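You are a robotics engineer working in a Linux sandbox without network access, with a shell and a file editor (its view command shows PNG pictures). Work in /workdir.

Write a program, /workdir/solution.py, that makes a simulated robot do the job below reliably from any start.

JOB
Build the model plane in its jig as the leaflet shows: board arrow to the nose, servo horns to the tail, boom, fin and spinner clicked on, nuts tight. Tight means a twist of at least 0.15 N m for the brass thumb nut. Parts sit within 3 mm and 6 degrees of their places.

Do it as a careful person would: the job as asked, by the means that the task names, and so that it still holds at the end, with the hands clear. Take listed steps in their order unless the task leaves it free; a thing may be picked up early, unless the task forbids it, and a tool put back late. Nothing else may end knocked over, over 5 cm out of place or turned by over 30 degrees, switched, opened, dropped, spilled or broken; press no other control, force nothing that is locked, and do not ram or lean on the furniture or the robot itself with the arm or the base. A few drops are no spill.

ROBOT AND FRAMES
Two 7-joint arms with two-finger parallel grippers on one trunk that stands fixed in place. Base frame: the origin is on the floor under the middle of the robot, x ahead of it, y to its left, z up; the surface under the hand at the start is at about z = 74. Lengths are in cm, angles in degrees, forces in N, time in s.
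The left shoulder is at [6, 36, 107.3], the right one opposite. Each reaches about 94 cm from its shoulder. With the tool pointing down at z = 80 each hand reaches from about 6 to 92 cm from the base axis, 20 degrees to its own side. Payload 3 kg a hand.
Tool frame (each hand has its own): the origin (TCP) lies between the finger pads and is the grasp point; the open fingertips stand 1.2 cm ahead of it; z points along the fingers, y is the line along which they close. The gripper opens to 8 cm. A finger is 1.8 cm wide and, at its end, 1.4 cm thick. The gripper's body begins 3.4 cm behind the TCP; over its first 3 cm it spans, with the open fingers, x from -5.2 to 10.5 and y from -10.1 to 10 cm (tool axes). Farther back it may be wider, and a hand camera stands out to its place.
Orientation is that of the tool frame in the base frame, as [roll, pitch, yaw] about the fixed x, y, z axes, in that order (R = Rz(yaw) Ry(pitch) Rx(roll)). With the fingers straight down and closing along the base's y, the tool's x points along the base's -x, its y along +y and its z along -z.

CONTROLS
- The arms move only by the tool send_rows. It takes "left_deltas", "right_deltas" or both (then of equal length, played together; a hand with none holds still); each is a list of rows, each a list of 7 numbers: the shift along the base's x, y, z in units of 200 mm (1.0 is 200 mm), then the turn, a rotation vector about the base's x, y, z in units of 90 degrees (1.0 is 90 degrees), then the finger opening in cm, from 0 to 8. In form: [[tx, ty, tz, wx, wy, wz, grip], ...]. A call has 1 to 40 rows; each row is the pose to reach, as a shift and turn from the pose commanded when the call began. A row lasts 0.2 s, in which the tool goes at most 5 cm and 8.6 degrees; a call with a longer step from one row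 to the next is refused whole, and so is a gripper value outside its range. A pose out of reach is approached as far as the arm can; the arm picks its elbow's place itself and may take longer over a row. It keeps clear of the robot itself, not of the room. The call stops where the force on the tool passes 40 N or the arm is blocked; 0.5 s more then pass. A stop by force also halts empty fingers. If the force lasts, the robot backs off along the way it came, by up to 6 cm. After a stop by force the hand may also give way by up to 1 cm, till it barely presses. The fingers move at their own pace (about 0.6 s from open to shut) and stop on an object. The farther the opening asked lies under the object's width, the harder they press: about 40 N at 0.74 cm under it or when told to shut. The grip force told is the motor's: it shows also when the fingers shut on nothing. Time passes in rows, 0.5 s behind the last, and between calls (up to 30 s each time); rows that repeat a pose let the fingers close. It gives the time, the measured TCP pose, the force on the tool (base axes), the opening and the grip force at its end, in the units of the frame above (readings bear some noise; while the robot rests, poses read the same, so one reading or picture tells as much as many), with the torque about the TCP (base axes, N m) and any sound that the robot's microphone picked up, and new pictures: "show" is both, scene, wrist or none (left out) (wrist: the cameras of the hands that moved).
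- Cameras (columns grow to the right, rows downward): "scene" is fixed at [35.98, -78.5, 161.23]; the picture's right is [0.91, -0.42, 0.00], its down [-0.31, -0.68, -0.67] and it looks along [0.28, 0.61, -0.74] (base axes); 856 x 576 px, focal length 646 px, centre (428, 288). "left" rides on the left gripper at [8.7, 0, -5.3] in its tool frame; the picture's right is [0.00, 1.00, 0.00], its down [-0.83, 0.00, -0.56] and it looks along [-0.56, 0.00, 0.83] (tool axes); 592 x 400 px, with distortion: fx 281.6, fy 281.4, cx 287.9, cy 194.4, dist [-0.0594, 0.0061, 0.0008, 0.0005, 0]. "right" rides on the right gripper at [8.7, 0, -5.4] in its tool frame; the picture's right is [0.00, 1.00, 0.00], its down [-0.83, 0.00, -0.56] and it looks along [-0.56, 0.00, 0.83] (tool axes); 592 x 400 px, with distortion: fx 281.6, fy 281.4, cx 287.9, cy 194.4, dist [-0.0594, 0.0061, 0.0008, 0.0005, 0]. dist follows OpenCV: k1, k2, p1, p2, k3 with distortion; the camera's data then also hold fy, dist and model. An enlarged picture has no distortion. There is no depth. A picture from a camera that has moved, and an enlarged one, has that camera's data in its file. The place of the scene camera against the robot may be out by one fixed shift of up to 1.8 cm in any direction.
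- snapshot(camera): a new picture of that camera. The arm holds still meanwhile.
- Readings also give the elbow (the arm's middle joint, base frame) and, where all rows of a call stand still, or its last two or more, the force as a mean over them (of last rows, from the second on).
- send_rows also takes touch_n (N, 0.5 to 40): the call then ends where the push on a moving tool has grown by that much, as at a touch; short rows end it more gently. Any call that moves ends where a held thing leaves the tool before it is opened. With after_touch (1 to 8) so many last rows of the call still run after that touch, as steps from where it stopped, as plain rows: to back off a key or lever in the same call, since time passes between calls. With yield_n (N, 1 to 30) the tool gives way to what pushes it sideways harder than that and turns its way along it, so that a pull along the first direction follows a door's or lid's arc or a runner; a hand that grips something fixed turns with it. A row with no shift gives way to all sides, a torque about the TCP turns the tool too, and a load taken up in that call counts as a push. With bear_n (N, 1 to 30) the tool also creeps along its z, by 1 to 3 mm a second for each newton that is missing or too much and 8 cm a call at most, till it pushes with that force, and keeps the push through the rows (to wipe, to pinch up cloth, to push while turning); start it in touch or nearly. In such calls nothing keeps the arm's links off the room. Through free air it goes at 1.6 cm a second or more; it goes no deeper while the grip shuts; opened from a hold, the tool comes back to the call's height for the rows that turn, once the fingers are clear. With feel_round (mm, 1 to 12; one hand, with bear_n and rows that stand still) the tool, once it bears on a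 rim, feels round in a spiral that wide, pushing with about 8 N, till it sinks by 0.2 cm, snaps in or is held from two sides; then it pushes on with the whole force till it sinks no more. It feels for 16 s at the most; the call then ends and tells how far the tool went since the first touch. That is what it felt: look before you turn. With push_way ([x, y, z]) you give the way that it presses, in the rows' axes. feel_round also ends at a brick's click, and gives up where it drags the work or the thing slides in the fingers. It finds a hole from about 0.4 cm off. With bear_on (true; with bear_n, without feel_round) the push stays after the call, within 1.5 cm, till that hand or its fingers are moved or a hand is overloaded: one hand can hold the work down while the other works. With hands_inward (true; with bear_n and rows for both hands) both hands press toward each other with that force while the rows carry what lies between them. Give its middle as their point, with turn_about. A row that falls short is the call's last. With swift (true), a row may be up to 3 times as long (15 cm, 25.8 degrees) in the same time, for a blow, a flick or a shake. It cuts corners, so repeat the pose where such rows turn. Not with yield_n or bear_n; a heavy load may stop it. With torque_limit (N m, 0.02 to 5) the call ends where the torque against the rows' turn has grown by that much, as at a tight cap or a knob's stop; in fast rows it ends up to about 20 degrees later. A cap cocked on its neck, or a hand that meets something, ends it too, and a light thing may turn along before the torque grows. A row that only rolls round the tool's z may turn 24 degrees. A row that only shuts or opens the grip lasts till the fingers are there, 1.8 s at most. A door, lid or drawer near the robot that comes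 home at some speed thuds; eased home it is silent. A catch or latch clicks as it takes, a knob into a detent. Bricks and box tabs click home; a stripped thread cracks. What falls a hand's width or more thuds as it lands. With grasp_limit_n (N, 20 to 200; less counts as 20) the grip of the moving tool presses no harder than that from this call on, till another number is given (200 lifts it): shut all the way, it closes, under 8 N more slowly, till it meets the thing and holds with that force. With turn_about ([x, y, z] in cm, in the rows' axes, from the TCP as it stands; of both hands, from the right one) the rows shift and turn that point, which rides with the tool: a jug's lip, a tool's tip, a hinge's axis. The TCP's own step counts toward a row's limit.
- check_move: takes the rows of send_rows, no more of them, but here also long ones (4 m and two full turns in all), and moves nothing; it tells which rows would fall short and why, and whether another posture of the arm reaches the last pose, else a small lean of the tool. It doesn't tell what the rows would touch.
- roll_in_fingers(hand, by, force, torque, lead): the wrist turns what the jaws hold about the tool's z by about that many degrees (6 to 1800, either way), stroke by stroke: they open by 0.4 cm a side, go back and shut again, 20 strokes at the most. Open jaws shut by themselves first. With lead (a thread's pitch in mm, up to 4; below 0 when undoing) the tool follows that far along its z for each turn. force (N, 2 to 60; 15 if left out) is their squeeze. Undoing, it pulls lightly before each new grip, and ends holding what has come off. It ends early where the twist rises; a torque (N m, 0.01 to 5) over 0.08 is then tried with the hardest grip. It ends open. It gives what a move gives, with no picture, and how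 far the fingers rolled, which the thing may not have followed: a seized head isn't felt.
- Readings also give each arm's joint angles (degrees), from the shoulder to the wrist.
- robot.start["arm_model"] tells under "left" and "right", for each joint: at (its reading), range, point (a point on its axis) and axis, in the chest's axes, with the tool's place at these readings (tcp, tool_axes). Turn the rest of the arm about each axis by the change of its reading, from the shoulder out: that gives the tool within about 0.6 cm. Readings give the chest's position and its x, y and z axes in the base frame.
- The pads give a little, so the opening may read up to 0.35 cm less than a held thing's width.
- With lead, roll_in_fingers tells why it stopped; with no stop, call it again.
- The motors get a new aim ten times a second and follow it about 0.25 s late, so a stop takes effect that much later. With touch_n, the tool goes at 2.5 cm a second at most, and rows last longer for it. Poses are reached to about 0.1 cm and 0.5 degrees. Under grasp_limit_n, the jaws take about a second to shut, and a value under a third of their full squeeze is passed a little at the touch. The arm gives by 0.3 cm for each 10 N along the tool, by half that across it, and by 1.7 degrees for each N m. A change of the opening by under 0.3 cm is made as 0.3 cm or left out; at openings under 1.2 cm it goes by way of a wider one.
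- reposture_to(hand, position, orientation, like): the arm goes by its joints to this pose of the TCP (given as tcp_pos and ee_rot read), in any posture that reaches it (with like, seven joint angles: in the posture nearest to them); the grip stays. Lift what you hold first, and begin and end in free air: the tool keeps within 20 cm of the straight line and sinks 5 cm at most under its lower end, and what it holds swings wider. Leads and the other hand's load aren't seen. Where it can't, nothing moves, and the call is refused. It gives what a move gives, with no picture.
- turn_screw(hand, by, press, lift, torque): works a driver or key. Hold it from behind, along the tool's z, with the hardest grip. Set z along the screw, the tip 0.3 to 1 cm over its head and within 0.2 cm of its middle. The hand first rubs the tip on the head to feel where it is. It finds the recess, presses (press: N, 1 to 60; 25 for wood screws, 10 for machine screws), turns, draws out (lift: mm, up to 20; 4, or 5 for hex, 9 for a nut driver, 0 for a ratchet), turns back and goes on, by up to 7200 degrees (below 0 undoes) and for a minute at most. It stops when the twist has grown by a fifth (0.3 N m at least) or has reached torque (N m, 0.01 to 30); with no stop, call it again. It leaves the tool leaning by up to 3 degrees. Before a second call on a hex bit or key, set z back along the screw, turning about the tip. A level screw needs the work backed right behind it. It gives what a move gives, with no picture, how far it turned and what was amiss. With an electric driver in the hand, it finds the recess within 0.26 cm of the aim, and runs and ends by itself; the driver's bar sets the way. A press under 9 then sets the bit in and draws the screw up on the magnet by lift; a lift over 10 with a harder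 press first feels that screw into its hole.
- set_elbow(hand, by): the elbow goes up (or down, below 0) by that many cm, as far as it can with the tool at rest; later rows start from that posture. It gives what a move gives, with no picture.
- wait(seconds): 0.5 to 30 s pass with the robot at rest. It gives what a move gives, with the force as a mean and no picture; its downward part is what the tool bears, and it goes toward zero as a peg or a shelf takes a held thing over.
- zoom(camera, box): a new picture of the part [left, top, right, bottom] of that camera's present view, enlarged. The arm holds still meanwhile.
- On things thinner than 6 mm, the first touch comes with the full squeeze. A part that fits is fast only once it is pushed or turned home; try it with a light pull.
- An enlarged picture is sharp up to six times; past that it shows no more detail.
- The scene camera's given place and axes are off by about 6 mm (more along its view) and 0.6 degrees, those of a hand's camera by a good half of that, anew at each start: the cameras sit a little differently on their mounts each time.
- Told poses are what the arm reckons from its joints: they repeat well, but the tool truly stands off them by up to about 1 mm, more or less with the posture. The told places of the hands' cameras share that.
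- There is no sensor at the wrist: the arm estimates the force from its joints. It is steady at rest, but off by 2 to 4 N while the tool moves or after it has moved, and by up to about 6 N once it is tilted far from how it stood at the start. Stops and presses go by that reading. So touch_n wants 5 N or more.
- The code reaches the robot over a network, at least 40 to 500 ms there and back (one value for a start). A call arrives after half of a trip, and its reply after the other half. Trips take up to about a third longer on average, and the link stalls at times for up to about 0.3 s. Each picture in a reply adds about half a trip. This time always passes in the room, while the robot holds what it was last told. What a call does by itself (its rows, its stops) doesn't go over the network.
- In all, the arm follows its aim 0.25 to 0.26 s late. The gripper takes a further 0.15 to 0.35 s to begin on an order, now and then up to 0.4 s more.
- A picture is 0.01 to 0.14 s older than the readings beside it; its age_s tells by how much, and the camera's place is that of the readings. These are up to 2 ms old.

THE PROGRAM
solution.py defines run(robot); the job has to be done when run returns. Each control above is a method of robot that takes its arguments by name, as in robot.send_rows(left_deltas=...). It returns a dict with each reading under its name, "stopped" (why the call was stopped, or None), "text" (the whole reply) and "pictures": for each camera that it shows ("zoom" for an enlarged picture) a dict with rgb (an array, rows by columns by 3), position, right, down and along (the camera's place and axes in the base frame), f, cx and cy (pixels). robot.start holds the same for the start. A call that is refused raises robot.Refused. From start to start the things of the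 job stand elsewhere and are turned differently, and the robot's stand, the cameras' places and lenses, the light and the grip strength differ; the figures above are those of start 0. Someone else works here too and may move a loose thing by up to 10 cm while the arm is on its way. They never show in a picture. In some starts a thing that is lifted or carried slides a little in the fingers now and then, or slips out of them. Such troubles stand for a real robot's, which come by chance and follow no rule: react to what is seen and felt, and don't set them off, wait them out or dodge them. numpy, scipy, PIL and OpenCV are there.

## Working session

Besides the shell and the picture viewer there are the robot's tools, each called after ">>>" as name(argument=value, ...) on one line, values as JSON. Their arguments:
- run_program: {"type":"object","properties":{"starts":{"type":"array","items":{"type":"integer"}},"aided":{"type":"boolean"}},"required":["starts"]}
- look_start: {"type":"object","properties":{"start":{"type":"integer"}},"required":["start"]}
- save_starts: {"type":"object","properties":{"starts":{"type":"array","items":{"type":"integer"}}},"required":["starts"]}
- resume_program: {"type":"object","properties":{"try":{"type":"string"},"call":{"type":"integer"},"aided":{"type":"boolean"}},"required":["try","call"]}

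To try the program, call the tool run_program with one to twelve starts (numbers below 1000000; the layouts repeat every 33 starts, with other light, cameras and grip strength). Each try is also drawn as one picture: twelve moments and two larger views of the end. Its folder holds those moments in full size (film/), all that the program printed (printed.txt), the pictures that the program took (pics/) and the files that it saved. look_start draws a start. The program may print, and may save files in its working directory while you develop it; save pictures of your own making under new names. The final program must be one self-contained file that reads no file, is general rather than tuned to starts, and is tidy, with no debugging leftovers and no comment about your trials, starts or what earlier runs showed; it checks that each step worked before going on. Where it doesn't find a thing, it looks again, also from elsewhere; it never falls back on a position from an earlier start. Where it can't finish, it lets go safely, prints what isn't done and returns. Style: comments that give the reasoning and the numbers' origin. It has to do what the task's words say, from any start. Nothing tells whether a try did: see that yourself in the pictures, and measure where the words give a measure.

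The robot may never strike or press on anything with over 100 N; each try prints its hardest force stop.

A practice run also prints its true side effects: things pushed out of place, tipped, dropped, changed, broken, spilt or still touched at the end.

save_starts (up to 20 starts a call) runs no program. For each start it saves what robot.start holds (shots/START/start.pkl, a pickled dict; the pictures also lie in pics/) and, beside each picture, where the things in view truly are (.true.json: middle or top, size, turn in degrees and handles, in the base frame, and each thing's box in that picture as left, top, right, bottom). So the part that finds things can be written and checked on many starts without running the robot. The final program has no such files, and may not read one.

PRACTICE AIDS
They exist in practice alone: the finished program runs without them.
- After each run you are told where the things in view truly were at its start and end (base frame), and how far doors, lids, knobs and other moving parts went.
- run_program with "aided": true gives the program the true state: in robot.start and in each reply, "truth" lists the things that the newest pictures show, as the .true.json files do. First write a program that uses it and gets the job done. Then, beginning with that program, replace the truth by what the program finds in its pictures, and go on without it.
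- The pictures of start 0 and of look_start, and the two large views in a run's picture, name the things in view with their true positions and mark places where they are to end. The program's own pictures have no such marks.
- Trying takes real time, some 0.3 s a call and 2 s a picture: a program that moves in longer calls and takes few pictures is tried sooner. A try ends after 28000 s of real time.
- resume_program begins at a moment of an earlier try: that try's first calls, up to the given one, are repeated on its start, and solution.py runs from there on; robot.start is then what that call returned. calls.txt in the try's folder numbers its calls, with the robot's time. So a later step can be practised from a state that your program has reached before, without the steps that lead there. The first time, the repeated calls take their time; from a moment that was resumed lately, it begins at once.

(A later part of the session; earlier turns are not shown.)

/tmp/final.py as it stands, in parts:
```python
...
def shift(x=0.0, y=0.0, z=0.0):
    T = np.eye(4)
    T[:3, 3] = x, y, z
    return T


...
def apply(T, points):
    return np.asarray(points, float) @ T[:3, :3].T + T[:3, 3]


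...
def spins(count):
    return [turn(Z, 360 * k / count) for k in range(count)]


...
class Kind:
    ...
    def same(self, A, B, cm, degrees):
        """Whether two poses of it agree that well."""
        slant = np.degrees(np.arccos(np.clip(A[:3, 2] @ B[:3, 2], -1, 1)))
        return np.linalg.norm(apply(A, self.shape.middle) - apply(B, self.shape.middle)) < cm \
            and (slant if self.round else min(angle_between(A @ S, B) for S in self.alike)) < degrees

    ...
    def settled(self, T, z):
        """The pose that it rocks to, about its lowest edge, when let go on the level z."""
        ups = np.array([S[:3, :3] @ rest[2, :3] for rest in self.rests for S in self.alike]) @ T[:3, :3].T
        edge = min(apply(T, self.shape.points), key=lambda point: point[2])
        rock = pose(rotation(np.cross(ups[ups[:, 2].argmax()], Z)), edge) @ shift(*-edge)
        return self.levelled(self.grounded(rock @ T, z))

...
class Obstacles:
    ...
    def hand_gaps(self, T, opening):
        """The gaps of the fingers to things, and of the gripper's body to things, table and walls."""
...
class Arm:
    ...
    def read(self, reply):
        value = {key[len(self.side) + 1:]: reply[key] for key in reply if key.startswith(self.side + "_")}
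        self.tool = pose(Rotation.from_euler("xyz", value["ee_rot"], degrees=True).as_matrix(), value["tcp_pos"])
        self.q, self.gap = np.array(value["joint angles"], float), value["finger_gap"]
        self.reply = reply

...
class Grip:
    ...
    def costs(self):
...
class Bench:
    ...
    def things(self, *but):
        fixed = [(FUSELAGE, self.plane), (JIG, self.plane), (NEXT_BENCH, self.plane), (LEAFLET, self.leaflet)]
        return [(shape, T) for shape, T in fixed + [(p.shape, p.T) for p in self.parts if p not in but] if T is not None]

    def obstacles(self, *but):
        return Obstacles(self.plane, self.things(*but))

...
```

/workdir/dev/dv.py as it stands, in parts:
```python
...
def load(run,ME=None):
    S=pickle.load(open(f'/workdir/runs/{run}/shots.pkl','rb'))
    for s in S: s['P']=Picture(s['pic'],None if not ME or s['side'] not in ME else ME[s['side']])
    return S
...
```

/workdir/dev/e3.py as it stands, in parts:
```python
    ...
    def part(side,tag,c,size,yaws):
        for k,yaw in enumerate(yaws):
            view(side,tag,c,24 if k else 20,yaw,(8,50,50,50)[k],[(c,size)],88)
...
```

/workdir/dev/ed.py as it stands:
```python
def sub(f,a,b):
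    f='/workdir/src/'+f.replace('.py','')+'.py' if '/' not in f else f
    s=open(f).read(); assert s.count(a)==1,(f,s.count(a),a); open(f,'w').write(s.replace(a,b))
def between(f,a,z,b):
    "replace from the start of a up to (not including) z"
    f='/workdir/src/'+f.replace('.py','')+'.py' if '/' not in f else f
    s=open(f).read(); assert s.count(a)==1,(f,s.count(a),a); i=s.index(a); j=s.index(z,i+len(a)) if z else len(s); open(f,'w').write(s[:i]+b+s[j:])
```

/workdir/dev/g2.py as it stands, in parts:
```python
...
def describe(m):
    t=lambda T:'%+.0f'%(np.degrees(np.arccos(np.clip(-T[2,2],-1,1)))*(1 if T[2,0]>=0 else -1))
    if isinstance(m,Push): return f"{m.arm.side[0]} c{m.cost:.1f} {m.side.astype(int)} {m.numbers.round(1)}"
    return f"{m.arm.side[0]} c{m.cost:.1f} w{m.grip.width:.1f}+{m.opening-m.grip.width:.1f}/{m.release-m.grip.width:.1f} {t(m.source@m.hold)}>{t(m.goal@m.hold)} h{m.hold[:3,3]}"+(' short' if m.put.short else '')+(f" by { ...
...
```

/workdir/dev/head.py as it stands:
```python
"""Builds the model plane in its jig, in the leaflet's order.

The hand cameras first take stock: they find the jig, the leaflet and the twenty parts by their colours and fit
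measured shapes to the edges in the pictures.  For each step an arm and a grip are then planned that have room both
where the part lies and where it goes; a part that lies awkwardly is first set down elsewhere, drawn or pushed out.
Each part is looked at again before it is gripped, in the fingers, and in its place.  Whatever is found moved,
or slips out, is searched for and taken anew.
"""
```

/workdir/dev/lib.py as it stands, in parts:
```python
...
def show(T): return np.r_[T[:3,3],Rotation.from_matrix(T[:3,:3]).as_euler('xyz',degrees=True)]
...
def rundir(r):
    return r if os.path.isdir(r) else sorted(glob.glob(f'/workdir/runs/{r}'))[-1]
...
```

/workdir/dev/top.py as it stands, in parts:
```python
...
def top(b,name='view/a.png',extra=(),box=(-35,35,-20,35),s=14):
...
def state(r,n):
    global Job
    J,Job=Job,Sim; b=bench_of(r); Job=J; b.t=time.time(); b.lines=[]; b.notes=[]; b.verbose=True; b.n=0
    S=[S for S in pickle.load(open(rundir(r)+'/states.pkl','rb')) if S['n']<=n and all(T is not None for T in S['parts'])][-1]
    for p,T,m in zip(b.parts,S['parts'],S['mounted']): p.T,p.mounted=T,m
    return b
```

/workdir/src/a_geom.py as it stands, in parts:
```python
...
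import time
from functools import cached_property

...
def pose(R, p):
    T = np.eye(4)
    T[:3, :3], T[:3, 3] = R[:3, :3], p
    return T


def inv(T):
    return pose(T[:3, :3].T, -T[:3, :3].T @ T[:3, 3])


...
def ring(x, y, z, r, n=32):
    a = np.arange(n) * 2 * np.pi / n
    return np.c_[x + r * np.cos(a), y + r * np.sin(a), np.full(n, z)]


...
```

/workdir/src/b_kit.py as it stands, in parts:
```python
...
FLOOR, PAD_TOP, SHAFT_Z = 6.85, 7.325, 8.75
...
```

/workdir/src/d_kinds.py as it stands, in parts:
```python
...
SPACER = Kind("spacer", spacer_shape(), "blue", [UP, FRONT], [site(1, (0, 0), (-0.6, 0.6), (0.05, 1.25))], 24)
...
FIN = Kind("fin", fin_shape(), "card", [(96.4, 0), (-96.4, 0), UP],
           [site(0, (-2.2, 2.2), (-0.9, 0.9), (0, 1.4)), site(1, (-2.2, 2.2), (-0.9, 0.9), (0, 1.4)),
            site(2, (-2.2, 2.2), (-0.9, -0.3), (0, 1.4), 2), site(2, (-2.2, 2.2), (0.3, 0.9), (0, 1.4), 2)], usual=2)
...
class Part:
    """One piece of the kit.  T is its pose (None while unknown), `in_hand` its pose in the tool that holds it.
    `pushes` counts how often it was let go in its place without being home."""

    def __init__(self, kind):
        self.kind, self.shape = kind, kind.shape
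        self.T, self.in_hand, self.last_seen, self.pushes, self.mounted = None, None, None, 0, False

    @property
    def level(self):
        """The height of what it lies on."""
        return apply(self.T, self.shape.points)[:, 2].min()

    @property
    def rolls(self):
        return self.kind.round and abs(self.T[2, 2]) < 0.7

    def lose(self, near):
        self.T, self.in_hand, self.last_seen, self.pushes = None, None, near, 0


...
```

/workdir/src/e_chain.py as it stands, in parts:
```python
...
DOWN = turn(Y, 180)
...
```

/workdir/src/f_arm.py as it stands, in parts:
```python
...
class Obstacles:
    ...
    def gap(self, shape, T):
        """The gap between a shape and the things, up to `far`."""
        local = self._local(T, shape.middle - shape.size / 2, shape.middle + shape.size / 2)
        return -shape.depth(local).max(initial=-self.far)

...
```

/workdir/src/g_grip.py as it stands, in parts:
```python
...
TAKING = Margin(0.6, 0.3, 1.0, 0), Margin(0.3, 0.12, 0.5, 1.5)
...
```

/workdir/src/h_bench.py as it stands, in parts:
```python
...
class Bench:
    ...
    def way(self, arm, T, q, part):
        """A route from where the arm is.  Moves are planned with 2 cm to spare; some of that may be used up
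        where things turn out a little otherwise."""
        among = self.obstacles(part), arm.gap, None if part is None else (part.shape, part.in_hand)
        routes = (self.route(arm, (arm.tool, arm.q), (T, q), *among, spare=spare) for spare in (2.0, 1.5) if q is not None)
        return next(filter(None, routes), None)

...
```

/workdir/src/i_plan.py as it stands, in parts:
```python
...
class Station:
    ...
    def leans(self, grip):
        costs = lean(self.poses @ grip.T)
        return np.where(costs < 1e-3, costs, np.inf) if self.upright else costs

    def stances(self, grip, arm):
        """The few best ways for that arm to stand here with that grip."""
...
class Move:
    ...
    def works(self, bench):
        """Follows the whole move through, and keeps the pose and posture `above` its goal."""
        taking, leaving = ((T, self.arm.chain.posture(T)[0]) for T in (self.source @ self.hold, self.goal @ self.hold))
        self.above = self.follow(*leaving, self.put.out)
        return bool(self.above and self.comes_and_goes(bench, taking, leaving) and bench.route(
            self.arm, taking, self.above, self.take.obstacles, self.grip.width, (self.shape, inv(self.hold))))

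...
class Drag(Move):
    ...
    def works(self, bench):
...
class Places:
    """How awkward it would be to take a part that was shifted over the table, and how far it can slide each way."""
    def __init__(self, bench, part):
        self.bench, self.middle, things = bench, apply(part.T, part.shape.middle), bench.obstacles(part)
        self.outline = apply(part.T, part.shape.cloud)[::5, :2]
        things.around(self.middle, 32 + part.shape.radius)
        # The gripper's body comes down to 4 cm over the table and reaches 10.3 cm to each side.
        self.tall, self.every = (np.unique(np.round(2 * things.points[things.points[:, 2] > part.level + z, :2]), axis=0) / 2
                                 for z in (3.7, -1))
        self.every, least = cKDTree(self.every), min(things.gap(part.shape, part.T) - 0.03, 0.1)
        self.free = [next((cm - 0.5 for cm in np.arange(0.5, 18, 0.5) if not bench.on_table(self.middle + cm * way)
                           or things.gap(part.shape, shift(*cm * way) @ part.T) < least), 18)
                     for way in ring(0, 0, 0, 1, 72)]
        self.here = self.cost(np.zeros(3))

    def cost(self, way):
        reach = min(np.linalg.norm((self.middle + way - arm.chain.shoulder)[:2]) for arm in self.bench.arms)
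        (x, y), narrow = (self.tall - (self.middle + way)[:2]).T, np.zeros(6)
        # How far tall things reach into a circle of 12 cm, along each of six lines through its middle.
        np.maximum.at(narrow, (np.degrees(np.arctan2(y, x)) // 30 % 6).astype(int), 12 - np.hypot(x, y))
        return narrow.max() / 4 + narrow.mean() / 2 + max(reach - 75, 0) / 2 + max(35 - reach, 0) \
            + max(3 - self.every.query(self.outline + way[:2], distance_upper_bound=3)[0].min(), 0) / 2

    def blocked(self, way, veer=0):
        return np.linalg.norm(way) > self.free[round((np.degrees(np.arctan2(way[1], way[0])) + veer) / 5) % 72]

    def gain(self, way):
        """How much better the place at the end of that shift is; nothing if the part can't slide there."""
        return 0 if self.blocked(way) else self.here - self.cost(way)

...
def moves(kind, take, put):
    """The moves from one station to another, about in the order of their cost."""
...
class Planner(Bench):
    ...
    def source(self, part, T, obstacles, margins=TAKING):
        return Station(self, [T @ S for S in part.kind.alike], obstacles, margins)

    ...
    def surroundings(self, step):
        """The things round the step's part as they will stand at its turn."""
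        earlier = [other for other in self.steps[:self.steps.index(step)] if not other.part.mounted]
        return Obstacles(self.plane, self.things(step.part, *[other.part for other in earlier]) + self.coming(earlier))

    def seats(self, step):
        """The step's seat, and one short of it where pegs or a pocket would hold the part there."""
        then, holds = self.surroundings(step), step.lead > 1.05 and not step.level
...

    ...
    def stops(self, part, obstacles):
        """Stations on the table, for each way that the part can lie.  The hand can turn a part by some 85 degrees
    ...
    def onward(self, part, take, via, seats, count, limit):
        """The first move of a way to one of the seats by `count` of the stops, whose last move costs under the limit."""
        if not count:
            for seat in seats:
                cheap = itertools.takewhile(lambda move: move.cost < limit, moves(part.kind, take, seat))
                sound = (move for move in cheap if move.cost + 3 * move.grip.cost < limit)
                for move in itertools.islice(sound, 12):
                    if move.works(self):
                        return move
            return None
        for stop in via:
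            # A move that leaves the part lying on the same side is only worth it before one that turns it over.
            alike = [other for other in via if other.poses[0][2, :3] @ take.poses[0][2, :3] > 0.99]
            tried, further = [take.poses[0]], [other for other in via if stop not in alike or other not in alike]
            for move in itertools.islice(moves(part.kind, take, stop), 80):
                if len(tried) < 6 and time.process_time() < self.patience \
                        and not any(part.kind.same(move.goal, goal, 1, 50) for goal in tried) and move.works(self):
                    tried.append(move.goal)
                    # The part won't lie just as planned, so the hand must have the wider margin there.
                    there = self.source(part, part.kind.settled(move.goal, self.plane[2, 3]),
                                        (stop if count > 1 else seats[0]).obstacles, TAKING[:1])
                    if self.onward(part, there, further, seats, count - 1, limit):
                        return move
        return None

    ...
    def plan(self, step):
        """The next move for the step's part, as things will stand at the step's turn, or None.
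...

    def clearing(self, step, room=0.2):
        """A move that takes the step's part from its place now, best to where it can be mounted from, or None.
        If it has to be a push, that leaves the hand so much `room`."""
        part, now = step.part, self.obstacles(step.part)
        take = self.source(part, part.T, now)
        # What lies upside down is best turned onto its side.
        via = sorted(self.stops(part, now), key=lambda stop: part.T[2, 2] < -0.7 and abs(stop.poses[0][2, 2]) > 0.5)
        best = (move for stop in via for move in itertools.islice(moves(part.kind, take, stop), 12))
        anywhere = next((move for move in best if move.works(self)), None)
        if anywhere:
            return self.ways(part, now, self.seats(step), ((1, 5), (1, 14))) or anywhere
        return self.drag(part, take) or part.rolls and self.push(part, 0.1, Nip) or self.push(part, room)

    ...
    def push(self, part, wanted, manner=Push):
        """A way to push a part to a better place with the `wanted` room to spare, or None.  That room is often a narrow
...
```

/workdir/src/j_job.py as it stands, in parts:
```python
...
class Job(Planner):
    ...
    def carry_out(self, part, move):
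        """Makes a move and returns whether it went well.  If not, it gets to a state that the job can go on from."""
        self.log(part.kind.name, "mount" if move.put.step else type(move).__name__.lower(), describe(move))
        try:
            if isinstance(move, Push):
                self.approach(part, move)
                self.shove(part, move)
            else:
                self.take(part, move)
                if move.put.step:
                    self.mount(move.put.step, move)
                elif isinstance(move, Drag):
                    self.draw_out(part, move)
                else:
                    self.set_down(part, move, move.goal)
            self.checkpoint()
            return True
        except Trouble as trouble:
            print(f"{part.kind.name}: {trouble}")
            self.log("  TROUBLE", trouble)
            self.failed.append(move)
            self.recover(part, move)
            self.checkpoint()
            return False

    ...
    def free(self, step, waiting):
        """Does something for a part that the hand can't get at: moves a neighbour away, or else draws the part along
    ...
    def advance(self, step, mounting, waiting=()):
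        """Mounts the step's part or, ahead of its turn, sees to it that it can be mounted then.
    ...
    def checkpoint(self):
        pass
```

```bash
cd /workdir; cat > /tmp/c2.py <<'E'
exec(open('/workdir/dev/top.py').read())
b=state('052_start31',500)
st=[s for s in b.steps if s.kind is FIN][0]; p=st.part
ob=b.surroundings(st); seats=b.seats(st); via=b.stops(p,ob)
b.patience=1e9
up=[v for v in via if v.poses[0][2,2]>.9]
for v in up:
    r=''
    for T in v.poses[::1 if len(v.poses)==18 else 4]:
        m=b.onward(p,b.source(p,FIN.settled(T,b.plane[2,3]),ob,TAKING[:1]),[],seats,0,14); r+='-' if not m else m.arm.side[0]
    print('upright',apply(inv(b.plane),v.poses[0][:3,3]).round(0),r,flush=True)
for k in (0,5,10,15):
  for M in (TAKING[:1],TAKING):
    r=[];t=time.time()
    for T in via[k].poses:
        take=b.source(p,T,ob,M); n=[len(list(itertools.islice(moves(FIN,take,v),5))) for v in up]
        m=sum(n) and b.onward(p,take,up,seats,1,14); r.append('%d:%s'%(show(T)[5],'-' if not sum(n) else 'x' if not m else '%s%.0f'%(m.arm.side[0],m.cost)))
    print(k,len(M),' '.join(r),'%.0fs'%(time.time()-t),flush=True)
print(show(p.T))
E
python /tmp/c2.py
```

```text
upright [ 16. -13.   0.] -------llllllr----
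upright [ 16. -13.   0.] ---lllr-
upright [42. -5.  0.] rrrrrrrrrrrrrrrrrr
upright [42. -5.  0.] rrrrrrrr
upright [-40. -19.  -0.] llllllllllllllllll
upright [-40. -19.   0.] llllllll
upright [30. -1.  0.] rrrrrrrrrrrrrr-rrr
upright [30. -1.  0.] rrrrrrrr
0 1 0:- 20:- 40:- 59:- 79:- 100:- 119:- 140:- 159:- 180:- -160:- -140:- -120:- -99:- -80:- -59:- -40:- -19:- 2s
0 2 0:- 20:- 40:- 59:- 79:- 100:- 119:- 140:- 159:- 180:- -160:- -140:- -120:r5 -99:l4 -80:r6 -59:r5 -40:r5 -19:r5 10s
5 1 0:- 20:- 40:- 59:- 79:- 100:- 119:- 140:- 159:- 180:- -160:- -140:- -120:- -99:- -80:- -59:- -40:- -19:- 2s
5 2 0:r5 20:r5 40:r5 59:r5 79:r5 100:r5 119:r5 140:r6 159:r6 180:r6 -160:r6 -140:r5 -120:r6 -99:r7 -80:r6 -59:r5 -40:r5 -19:r5 15s
10 1 0:- 20:- 40:- 59:- 79:- 100:- 119:- 140:- 159:- 180:- -160:- -140:- -120:- -99:- -80:- -59:- -40:- -19:- 2s
10 2 0:l5 20:l4 40:- 59:- 79:l4 100:l4 119:l4 140:l4 159:l4 180:l4 -160:l4 -140:l4 -120:l5 -99:l6 -80:l7 -59:l5 -40:l5 -19:l5 24s
15 1 0:- 20:- 40:- 59:- 79:- 100:- 119:- 140:- 159:- 180:- -160:- -140:- -120:- -99:- -80:- -59:- -40:- -19:- 2s
15 2 0:r5 20:r5 40:r5 59:r5 79:- 100:r5 119:r5 140:r6 159:- 180:- -160:r6 -140:r6 -120:- -99:- -80:r6 -59:r5 -40:r5 -19:r5 11s
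[ 50.45 -17.48  75.1   96.4    0.    60.59]
```

```bash
cd /workdir; cat > /tmp/f.py <<'E'
exec(open('/workdir/dev/ed.py').read())
sub('i_plan','''                    # The part won't lie just as planned, so the hand must have the wider margin there.
                    there = self.source(part, part.kind.settled(move.goal, self.plane[2, 3]),
                                        (stop if count > 1 else seats[0]).obstacles, TAKING[:1])''','''                    # The part won't lie just as planned, so the hand must have the wider margin at its last stop.
                    there = self.source(part, part.kind.settled(move.goal, self.plane[2, 3]),
                                        (stop if count > 1 else seats[0]).obstacles, TAKING[:count])''')
sub('i_plan','''        best = (move for stop in via for move in itertools.islice(moves(part.kind, take, stop), 12))
        anywhere = next((move for move in best if move.works(self)), None)
''','''
        def new(move):
            return not any(part.kind.same(move.goal, T, 5, 50) for T in (part.T, *part.earlier))

        best = (move for stop in via for move in itertools.islice(filter(new, moves(part.kind, take, stop)), 12))
        anywhere = next((move for move in best if move.works(self)), None)
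''')
sub('d_kinds','''    `pushes` counts how often it was let go in its place without being home."""''','''    `pushes` counts how often it was let go in its place without being home.  It was moved on from the `earlier` poses."""''')
sub('d_kinds','''        self.kind, self.shape = kind, kind.shape
        self.T, self.in_hand''','''        self.kind, self.shape, self.earlier = kind, kind.shape, []
        self.T, self.in_hand''')
sub('j_job','''            self.checkpoint()
            return True
        except Trouble as trouble:''','''            part.earlier.append(move.source)
            self.checkpoint()
            return True
        except Trouble as trouble:''')
sub('i_plan','for z in (3.7, -1))','for z in (3.7, 0.15))')
E
python /tmp/f.py; (python /tmp/c.py > /tmp/c.out &) ; cat > /tmp/g.py <<'E'
exec(open('/workdir/dev/top.py').read())
S=pickle.load(open(rundir('052_start28')+'/states.pkl','rb')); print([(s['n'],sum(s['mounted'])) for s in S][:12])
n=[s['n'] for s in S if sum(s['mounted'])==4][0]
b=state('052_start28',n); st=b.steps[4]; p=st.part
p.T=b.plane@shift(-2.6,-.4,FLOOR)
top(b,box=(-15,15,-8,8),s=35)
pl=Places(b,p); print(pl.here,pl.free[::6],[round(pl.gain(b.plane[:3,:3]@w),2) for w in ((2.6,.4,0),(3.5,.4,0),(5,.4,0),(6.5,.4,0))])
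t=time.time(); m=b.plan(st); print('plan',m and describe(m),time.time()-t,flush=True)
t=time.time(); m=b.clearing(st); print('clearing',m and describe(m),time.time()-t,flush=True)
t=time.time(); m=b.push(p,.2,Wipe); print('wipe',m and (describe(m),show(inv(b.plane)@m.goal)),time.time()-t,flush=True)
E
python /tmp/g.py; cat /tmp/c.out
```

```text
[(30, 0), (49, np.int64(1)), (70, np.int64(2)), (90, np.int64(3)), (111, np.int64(4)), (128, np.int64(4)), (153, np.int64(5)), (176, np.int64(6)), (198, np.int64(7)), (221, np.int64(8)), (243, np.int64(9)), (243, np.int64(9))]
2.736327685801101 [np.float64(4.0), np.float64(1.5), np.float64(1.0), np.float64(1.0), np.float64(1.0), np.float64(1.5), np.float64(3.0), np.float64(0.5), np.float64(6.5), np.float64(7.5), np.float64(4.0), np.float64(1.5)] [np.float64(-0.32), np.float64(-1.76), np.float64(-1.11), np.float64(-1.15)]
plan None 0.7043378353118896
 3.4s   pushes []
clearing None 2.417958974838257
 1.3s   pushes []
wipe None 1.3014602661132812
(0, 5) None 0.1 s
```

View /workdir/view/a.png

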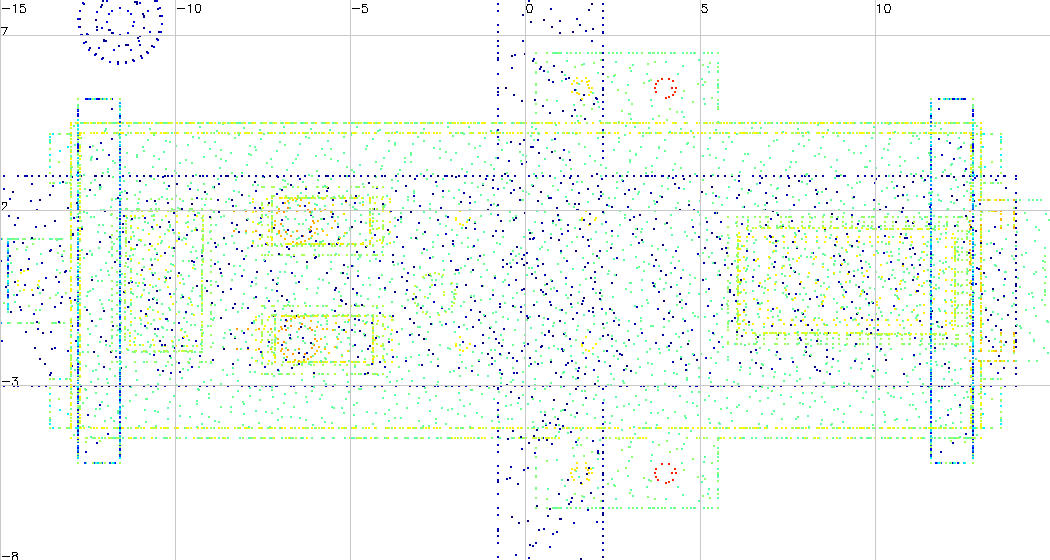

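```bash
cd /workdir; cat /tmp/c.out; cat > /tmp/h.py <<'E'
exec(open('/workdir/dev/top.py').read())
b=state('052_start28',111); st=b.steps[4]; p=st.part
xs=np.arange(-8,6.1,.5); t=time.time()
for y in np.arange(-3,0.1,.5):
    r=''
    for x in xs:
        p.T=b.plane@shift(x,y,FLOOR); ob=b.obstacles(p)
        if ob.gap(p.shape,p.T)<0: r+='#'; continue
        take=b.source(p,p.T,ob)
        ok=any(take.stances(g,b.arms[1]) for g in SPACER.grips if take.leans(g).min()<np.inf and g.costs.min()<np.inf)
        r+='o' if ok else '.'
    print('%5.1f'%y,r,'%.0f'%(time.time()-t),flush=True)
print(len(SPACER.grips))
E
timeout 150 python /tmp/h.py; grep -n "def __init__" -A26 src/d_kinds.py | sed -n 1,30p; grep -n "def grips" -B1 -A22 src/d_kinds.py;  grep -n "def pinches" -B1 -A16 src/d_kinds.py
```

```text
(0, 5) None 0.1 s
(1, 5) None 8.4 s
(0, 14) None 0.1 s
(1, 14) None 8.5 s
 -3.0 ############################# 0
 -2.5 ############################# 0
 -2.0 ############################# 0
 -1.5 ############################# 0
 -1.0 ####################o######## 0
 -0.5 ############################# 0
  0.0 ###################o######### 1
36
21:    def __init__(self, name, shape, keys, rests, sites, alike=1, usual=1, halves=(0,)):
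22-        self.name, self.shape, self.keys, self.sites, self.usual = name, shape, keys.split(), sites, usual
23-        self.alike, self.round, self.halves = spins(alike), alike > 4, halves
24-        self.card = any(solid.paint == "card" for solid in shape.solids)
25-        turns = [turn(X, a) @ turn(Y, b) for a, b in rests]
26-        self.rests = [shift(0, 0, -apply(R, shape.points)[:, 2].min()) @ R for R in turns]
27-
28-    def same(self, A, B, cm, degrees):
29-        """Whether two poses of it agree that well."""
30-        slant = np.degrees(np.arccos(np.clip(A[:3, 2] @ B[:3, 2], -1, 1)))
31-        return np.linalg.norm(apply(A, self.shape.middle) - apply(B, self.shape.middle)) < cm \
32-            and (slant if self.round else min(angle_between(A @ S, B) for S in self.alike)) < degrees
33-
34-    def nearest(self, T, to):
35-        """Of the poses that look like T, the one that is turned most like `to`."""
36-        return min((T @ S for S in self.alike), key=lambda A: angle_between(A, to))
37-
38-    def levelled(self, T):
39-        """The same pose, but of a round part on its side with its y axis level."""
40-        if self.round and abs(T[2, 2]) < 0.7:
41-            return T @ turn(Z, np.degrees(np.arctan2(-T[2, 1], -T[2, 0])))
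42-        return T
43-
44-    def grounded(self, T, z):
45-        """The pose raised or lowered to rest on the level z."""
46-        return shift(0, 0, z - apply(T, self.shape.points)[:, 2].min()) @ T
47-
--
130:    def __init__(self, kind):
131-        self.kind, self.shape, self.earlier = kind, kind.shape, []
55-    @cached_property
56:    def grips(self):
57-        """Half a turn brings a round part's grips onto those with the fingers swapped."""
58-        grips = []
59-        for site, sign in itertools.product(self.sites, SIDES[self.round:]):
60-            y, z, x = np.roll(np.eye(3), -site[0], 0)
61-            square = pose(np.c_[sign * x, sign * y, z], site[1].mean(1))
62-            grips += [Grip(self.shape, site, square @ turn(Y, angle)) for angle in range(0, 360, 10)]
63-        return grips
64-
65-    def pinches(self, up):
66-        """Grips from about `up` (in its own frame), along its faces and at any slant that the jaws can make good;
67-        the squarest come first."""
68-        skews = (0,) if self.round and abs(up[2]) > 0.7 else range(-45, 46, 15)
69-        slants = [(turn(Z, skew) @ turn(X, roll) @ turn(Y, pitch), (skew / 25) ** 2 + (roll / 15) ** 2 + (pitch / 50) ** 2)
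70-                  for skew, roll, pitch in itertools.product(skews, range(-20, 21, 10), range(-30, 51, 10))]
71-        found = []
72-        for site, sign in itertools.product(self.sites, SIDES[self.round:]):
73-            y = sign * np.eye(3)[site[0]]
74-            if abs(y @ up) < 0.25:
75-                x = unit(np.cross(up, y))
76-                room = max(np.abs(x) @ np.ptp(site[1], axis=1) - 1.2, 0)
77-                for along in np.linspace(-room / 2, room / 2, 1 + int(np.ceil(room / 1.5))):
78-                    square = pose(np.c_[x, y, np.cross(x, y)], site[1].mean(1) + along * x)
64-
65:    def pinches(self, up):
66-        """Grips from about `up` (in its own frame), along its faces and at any slant that the jaws can make good;
67-        the squarest come first."""
68-        skews = (0,) if self.round and abs(up[2]) > 0.7 else range(-45, 46, 15)
69-        slants = [(turn(Z, skew) @ turn(X, roll) @ turn(Y, pitch), (skew / 25) ** 2 + (roll / 15) ** 2 + (pitch / 50) ** 2)
70-                  for skew, roll, pitch in itertools.product(skews, range(-20, 21, 10), range(-30, 51, 10))]
71-        found = []
72-        for site, sign in itertools.product(self.sites, SIDES[self.round:]):
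73-            y = sign * np.eye(3)[site[0]]
74-            if abs(y @ up) < 0.25:
75-                x = unit(np.cross(up, y))
76-                room = max(np.abs(x) @ np.ptp(site[1], axis=1) - 1.2, 0)
77-                for along in np.linspace(-room / 2, room / 2, 1 + int(np.ceil(room / 1.5))):
78-                    square = pose(np.c_[x, y, np.cross(x, y)], site[1].mean(1) + along * x)
79-                    found += [(cost + site[2] / 3 + abs(along) / 8, site, square @ slant) for slant, cost in slants]
80-        return (Grip(self.shape, site, T) for _, site, T in sorted(found, key=lambda f: f[0]))
81-
```

```bash
cd /workdir; cat /tmp/c.out; sed -n 1,22p src/a_geom.py; cat > /tmp/f.py <<'E'
exec(open('/workdir/dev/ed.py').read())
sub('i_plan','''                     for way in ring(0, 0, 0, 1, 72)]
        self.here = self.cost(np.zeros(3))

    def cost(self, way):
''','''                     for way in ring(0, 0, 0, 1, 72)]
        self.part, self.things, self.raised = part, things, part.level > bench.plane[2, 3] + 5
        self.cramped = cache(self.cramped)
        self.here = self.cost(np.zeros(3))

    def cramped(self, x, y):
        """How much room the open fingers lack round the part after that shift, at their best yaw."""
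        tcp, opening = np.r_[self.middle[:2] + (x, y), self.part.level + 1.7], np.median(self.part.shape.size) + 0.8
        return 0.5 - max(min(self.things.hand_gaps(pose(self.bench.plane @ S @ DOWN, tcp), opening)) for S in spins(24)[:12])

    def cost(self, way):
        if self.raised:
            # In the tray, tall things stand all round; what counts there is whether the fingers fit between them.
            return 8 * self.cramped(*np.round(4 * way[:2]) / 4)
''')
sub('a_geom','from functools import cached_property','from functools import cache, cached_property')
E
python /tmp/f.py; sed -i 's/p.T)<0:/p.T)<-.12:/' /tmp/h.py; (timeout 100 python /tmp/h.py > /tmp/h.out &); python /tmp/g.py; cat /tmp/h.out /tmp/c.out
```

```text
(0, 5) None 0.1 s
(1, 5) None 8.4 s
(0, 14) None 0.1 s
(1, 14) None 8.5 s
(2, 14) r c0.0 w4.4+1.2/0.7 +4>+4 h[0.   0.45 0.62] 3.3 s
import heapq
import itertools
import time
from functools import cached_property

import cv2
import numpy as np
from scipy.spatial import ConvexHull, cKDTree
from scipy.spatial.transform import Rotation

# ----------------------------------------------------------------------------------------------
# Poses and shapes.  Lengths are in cm, angles in degrees, poses are 4 x 4 matrices.
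# ----------------------------------------------------------------------------------------------

X, Y, Z = np.eye(3)


def unit(v):
    v = np.asarray(v, float)
    return v / (np.linalg.norm(v, axis=-1, keepdims=True) + 1e-12)


[(30, 0), (49, np.int64(1)), (70, np.int64(2)), (90, np.int64(3)), (111, np.int64(4)), (128, np.int64(4)), (153, np.int64(5)), (176, np.int64(6)), (198, np.int64(7)), (221, np.int64(8)), (243, np.int64(9)), (243, np.int64(9))]
6.400000762939453 [np.float64(4.0), np.float64(1.5), np.float64(1.0), np.float64(1.0), np.float64(1.0), np.float64(1.5), np.float64(3.0), np.float64(0.5), np.float64(6.5), np.float64(7.5), np.float64(4.0), np.float64(1.5)] [np.float64(6.4), np.float64(6.37), np.float64(6.4), np.float64(2.03)]
plan None 0.7085957527160645
36.1s   pushes [(np.float64(7.2), np.float64(0.21)), (np.float64(5.8), np.float64(0.14)), (np.float64(5.8), np.float64(0.13)), (np.float64(5.8), np.float64(0.13)), (np.float64(5.7), np.float64(0.2))]
clearing r c1.8 [-1  0  0] [-95.3  14.    9.9  -3.9   2.5   0.7   0.8   0.3] 35.29448056221008
42.0s   pushes [(np.float64(13.5), 0.6), (np.float64(13.5), 0.6), (np.float64(13.5), 0.6), (np.float64(13.5), 0.6), (np.float64(13.5), 0.6)]
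wipe ('l c0.2 [ 0 -1  0] [103.4   0.   -0.   -3.8   2.5   0.   12.9]', array([-0.16,  0.16,  6.85,  0.  ,  0.  ,  0.  ])) 41.952651023864746
 -3.0 .########.....ooooooooooooooo 8
 -2.5 .########..........oo....oooo 18
 -2.0 .########...##.....##.oo.o.## 26
 -1.5 .##..#.##..o##ooooo##ooooo.## 33
 -1.0 .########...oooooooooooooo.## 39
 -0.5 .########....ooooooooooooo.## 46
  0.0 .............ooooooooooooo.## 58
36
(0, 5) None 0.1 s
(1, 5) None 8.4 s
(0, 14) None 0.1 s
(1, 14) None 8.5 s
(2, 14) r c0.0 w4.4+1.2/0.7 +4>+4 h[0.   0.45 0.62] 3.3 s
```

```bash
cd /workdir; cat dev/sims.sh; ls runs | grep -E "^04[5-9]|^052" | tr '\n' ' '; rm -rf bak/c19; cp -r src bak/c19; cat > /tmp/i.py <<'E'
exec(open('/workdir/dev/top.py').read())
for n in (417,500):
    b=state('052_start31',n); b.verbose=True
    st=[s for s in b.steps if s.kind is FIN][0]
    try: b.advance(st,True); print('mounted',st.part.mounted)
    except Exception as e: print('FAIL',e)
E
(timeout 280 python /tmp/i.py > /tmp/i.out 2>&1 &); SRC=/workdir/bak/c19 timeout 200 python dev/g2.py 052_start31 047_start236 2>&1 | tail; cat /tmp/i.out
```

```text
#!/bin/bash
cd /workdir; printf "%s\n" "$@" | xargs -P2 -I{} python -c "
import sys; sys.argv=['x']; exec(open('/workdir/dev/g2.py').read()); sim('{}')" 2>&1 | grep --line-buffered -v "^ \|^The plane\|^Traceback" | stdbuf -oL cut -c1-400
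045_start170 046_start170 047_start176 047_start177 047_start178 047_start179 047_start180 047_start182 047_start184 047_start185 047_start203 047_start204 047_start236 047_start237 048_start203 049_start203 052_start28 052_start31  3.3s fin move r c7.1 w4.4+0.6/0.7 -36>+46 h[0.   1.25 1.2 ]
 0.7s fin mount l c1.3 w1.8+1.2/0.7 +20>+20 h[1.55 0.   1.69]
mounted True
19.0s fin move r c0.0 w4.4+1.2/0.7 +4>+4 h[0.   0.45 0.62]
 9.9s fin move l c4.0 w4.4+0.6/0.7 -36>+46 h[0.   1.25 1.2 ]
 0.8s fin mount l c1.3 w1.8+1.2/0.7 +20>+20 h[1.55 0.   1.69]
mounted True
```

```bash
cd /workdir; (SRC=/workdir/bak/c19 timeout 270 python dev/g2.py 047_start177 > /tmp/s2.out 2>&1 &) ; SRC=/workdir/bak/c19 timeout 270 python dev/g2.py 052_start31 2>&1 | cut -c1-130; cut -c1-130 /tmp/s2.out; cat runs/047_start177/sim.txt | cut -c1-40 | paste -sd' ' | cut -c1-1500
```

```text
 0.6s servo mount r c1.3 w1.3+1.2/0.2 -0>-0 h[0.49 0.   2.3 ]
 0.6s servo mount l c1.2 w1.3+1.2/0.2 -0>+0 h[-0.   0.   2.3]
 0.9s receiver mount l c3.5 w4.0+1.2/0.2 +30>+30 h[-0.71  0.    2.13]
 1.2s battery mount l c0.9 w3.0+1.2/0.7 -0>+0 h[0.  0.  2.2]
29.1s   pushes [(np.float64(1.8), np.float64(0.05)), (np.float64(1.7), np.float64(0.04)), (np.float64(1.2), np.float64(-0.0)), (np
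41.1s   pushes [(np.float64(9.3), np.float64(0.47)), (np.float64(9.2), np.float64(0.47)), (np.float64(9.2), np.float64(0.52)), (np
 0.2s spacer blocked by bridge
 1.9s bridge move l c4.0 w2.6+0.6/0.7 +20>+20 h[0.   0.45 1.62]
47.2s   pushes [(np.float64(8.4), np.float64(0.5)), (np.float64(7.8), np.float64(0.41)), (np.float64(7.8), np.float64(0.45)), (np.
 0.3s spacer push l c2.6 [1 0 0] [-90.8 -21.8  24.9  -4.    7.3   0.9   0.5  -0.1]
 1.3s spacer mount l c2.1 w1.2+1.2/0.2 -10>-10 h[-0.51  0.    1.57]
 1.1s spacer mount l c1.4 w1.2+1.2/0.2 -0>+0 h[0.3  0.   1.55]
 0.7s spacer mount l c0.2 w1.2+1.2/0.7 +0>-0 h[-0.   0.   1.4]
 2.0s spacer mount l c0.2 w1.2+1.2/0.7 +0>-0 h[-0.   0.   1.4]
 2.0s board mount r c1.5 w5.0+1.2/0.2 -0>-0 h[0.  0.  1.4]
 7.5s thumb nut move r c1.7 w2.4+0.6/0.7 +0>-0 h[0.09 0.   1.4 ]
55.4s   pushes [(np.float64(10.1), np.float64(0.46)), (np.float64(10.0), np.float64(0.44)), (np.float64(10.0), np.float64(0.44)), 
 0.2s thumb nut push r c1.8 [0 1 0] [  5.  -25.4   0.8  -4.   14.4   0.1   0.3   0.1]
 7.8s propeller move l c0.7 w1.5+1.2/0.7 -10>-10 h[0.18 0.   1.53]
 1.5s boom mount l c1.2 w1.4+1.2/0.7 -0>+0 h[-9.   0.   1.4]
 0.4s tailplane mount l c0.4 w1.6+1.2/0.7 -0>-0 h[0.   0.   1.65]
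 3.0s fin move r c7.1 w4.4+0.6/0.7 -36>+46 h[0.   1.25 1.2 ]
 0.8s fin mount l c1.3 w1.8+1.2/0.7 +20>+20 h[1.55 0.   1.69]
 0.7s red-tipped wing mount r c0.8 w1.8+1.2/0.7 +0>-0 h[0.  0.  3.2]
 0.6s green-tipped wing mount l c0.8 w1.8+1.2/0.7 +0>+0 h[-0.   0.   3.2]
 0.5s bridge mount r c0.5 w2.6+1.2/0.7 -0>+0 h[ 0.   -0.    1.39]
 0.7s thumb nut mount l c0.0 w2.4+1.2/0.7 -0>-0 h[-0.   0.   1.4]
 1.3s thumb nut move r c0.4 w2.4+1.2/0.7 +20>+20 h[0.29 0.   1.62]
 0.8s thumb nut mount r c0.0 w2.4+1.2/0.7 -0>+0 h[-0.   0.   1.4]
 0.7s motor mount r c1.8 w2.8+1.2/0.7 +30>-60 h[0.02 0.   2.6 ]
 0.7s propeller mount r c2.4 w1.5+1.2/0.7 +40>-50 h[-0.22  0.    1.73]
 0.7s spinner mount r c0.6 w2.2+1.2/0.7 +27>+20 h[-0.81  0.    1.13]
The plane is built.
052_start31 214s 27 moves ok [29s pushes] [41s pushes] [0s spacer blocked by bridge] [47s pushes] [0s spacer push l c2.6] [55s pus
 0.8s servo mount l c4.2 w1.3+0.6/0.2 -20>-20 h[-1.38  0.    2.5 ]
 0.7s servo mount l c1.2 w1.3+1.2/0.2 -0>-0 h[-0.   0.   2.3]
 0.7s receiver mount l c3.4 w4.0+0.6/0.7 +20>+20 h[-0.49  0.    2.24]
 2.0s battery drag l c3.9 w4.3+1.2/1.2 -30>-30 h[-0.52 -0.14  2.53] by [-4.4  16.42]
 0.9s battery mount l c2.7 w3.0+1.2/0.7 +30>+30 h[-0.81  0.    2.5 ]
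 1.2s spacer mount l c1.7 w1.2+1.2/0.2 -10>-10 h[-0.57  0.    1.56]
 1.3s spacer mount l c1.7 w1.2+1.2/0.2 -10>-10 h[-0.51  0.    1.57]
 0.7s spacer mount r c0.2 w1.2+1.2/0.7 +0>+0 h[-0.04  0.    1.4 ]
 0.9s spacer mount l c0.4 w1.2+1.2/0.7 +0>+0 h[-0.   0.   1.4]
 0.9s board mount r c1.5 w5.0+1.2/0.2 -0>+0 h[0.  0.  1.4]
16.4s boom move l c3.0 w2.9+1.2/0.7 +30>+30 h[-13.6    0.72   2.74]
 1.4s boom move l c3.9 w2.9+1.2/0.7 -30>+60 h[-13.6    0.7    3.14]
 0.7s boom mount l c0.3 w2.0+1.2/0.7 +10>+10 h[-0.09  0.    1.52]
 0.5s tailplane mount l c0.6 w1.6+1.2/0.7 -0>+0 h[0.71 0.   1.65]
 1.3s fin move r c4.1 w1.4+1.2/0.7 +21>+21 h[-0.02  1.69  0.7 ]
 1.0s fin mount l c4.4 w4.4+1.2/0.7 +46>-50 h[0.   1.17 1.15] short
 0.6s fin mount l c1.3 w1.8+0.7/0.7 +20>+20 h[1.55 0.   1.69]
 0.5s red-tipped wing mount r c0.8 w1.8+1.2/0.7 -0>+0 h[0.  0.  3.2]
 0.7s green-tipped wing mount r c0.8 w1.8+1.2/0.7 +0>+0 h[0.  0.  3.2]
 0.5s bridge mount l c0.5 w2.6+1.2/0.7 +0>+0 h[ 0.   -0.    1.39]
 1.3s thumb nut move r c0.6 w2.4+1.2/0.7 -20>-20 h[-0.43  0.    1.63]
 0.8s thumb nut mount r c0.0 w2.4+1.2/0.7 -0>+0 h[-0.   0.   1.4]
 2.3s thumb nut move l c0.1 w2.4+1.2/0.7 +0>-0 h[-0.   0.   1.4]
 0.8s thumb nut mount l c0.0 w2.4+1.2/0.7 -0>+0 h[-0.   0.   1.4]
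 0.4s motor mount r c1.6 w2.8+1.2/0.7 +50>-40 h[-0.33  0.    2.58]
 1.4s propeller move l c1.1 w1.5+1.2/0.7 -10>-10 h[0.18 0.   1.53]
 0.9s propeller mount r c2.5 w1.5+1.2/0.7 +40>-50 h[-0.22  0.    1.73]
 0.9s spinner mount r c2.1 w2.2+1.2/0.2 +18>+10 h[-0.76  0.    1.47]
The plane is built.
047_start177 43s 28 moves ok [2s battery drag l c3.9]
 0.8s servo mount l c4.2 w1.3+0.6/0.2 -2  0.7s servo mount l c1.2 w1.3+1.2/0.2 -0  0.7s receiver mount l c3.4 w4.0+0.6/0.7  2.0s battery drag l c3.9 w4.3+1.2/1.2 -  0.9s battery mount l c2.7 w3.0+1.2/0.7   1.2s spacer mount l c1.7 w1.2+1.2/0.2 -  1.3s spacer mount l c1.7 w1.2+1.2/0.2 -  0.7s spacer mount r c0.2 w1.2+1.2/0.7 +  0.9s spacer mount l c0.4 w1.2+1.2/0.7 +  0.9s board mount r c1.5 w5.0+1.2/0.2 -0 16.4s boom move l c3.0 w2.9+1.2/0.7 +30>  1.4s boom move l c3.9 w2.9+1.2/0.7 -30>  0.7s boom mount l c0.3 w2.0+1.2/0.7 +10  0.5s tailplane mount l c0.6 w1.6+1.2/0.  1.3s fin move r c4.1 w1.4+1.2/0.7 +21>+  1.0s fin mount l c4.4 w4.4+1.2/0.7 +46>  0.6s fin mount l c1.3 w1.8+0.7/0.7 +20>  0.5s red-tipped wing mount r c0.8 w1.8+  0.7s green-tipped wing mount r c0.8 w1.  0.5s bridge mount l c0.5 w2.6+1.2/0.7 +  1.3s thumb nut move r c0.6 w2.4+1.2/0.7  0.8s thumb nut mount r c0.0 w2.4+1.2/0.  2.3s thumb nut move l c0.1 w2.4+1.2/0.7  0.8s thumb nut mount l c0.0 w2.4+1.2/0.  0.4s motor mount r c1.6 w2.8+1.2/0.7 +5  1.4s propeller move l c1.1 w1.5+1.2/0.7  0.9s propeller mount r c2.5 w1.5+1.2/0.  0.9s spinner mount r c2.1 w2.2+1.2/0.2 
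```

```bash
cd /workdir; python dev/final.py; cp solution.py bak/final_c19.py; python -m pyflakes solution.py 2>&1 | head; awk 'length>125' solution.py | wc -l; grep -n "self.log\|checkpoint\|open(" solution.py | head; tail -18 solution.py
```

```text
unused in place {'R'}
never used: set() attributes: set()
unknown: set()
2729 lines, longest 125
python3.13: No module named pyflakes
0
            try:
                self.lay_down(arm)
                self.park(arm)
            except Trouble as trouble:
                print(f"The {arm.side} hand isn't clear: {trouble}")
        left = [step.kind.name for step in self.steps if not step.part.mounted]
        print(f"Not mounted: {', '.join(left)}." if left else "The plane is built.")


def run(robot):
    job = Job(robot)
    try:
        job.take_stock()
        job.build()
    except (Trouble, Failure) as reason:
        print(f"The job can't be finished: {reason}.")
    finally:
        job.finish()
```

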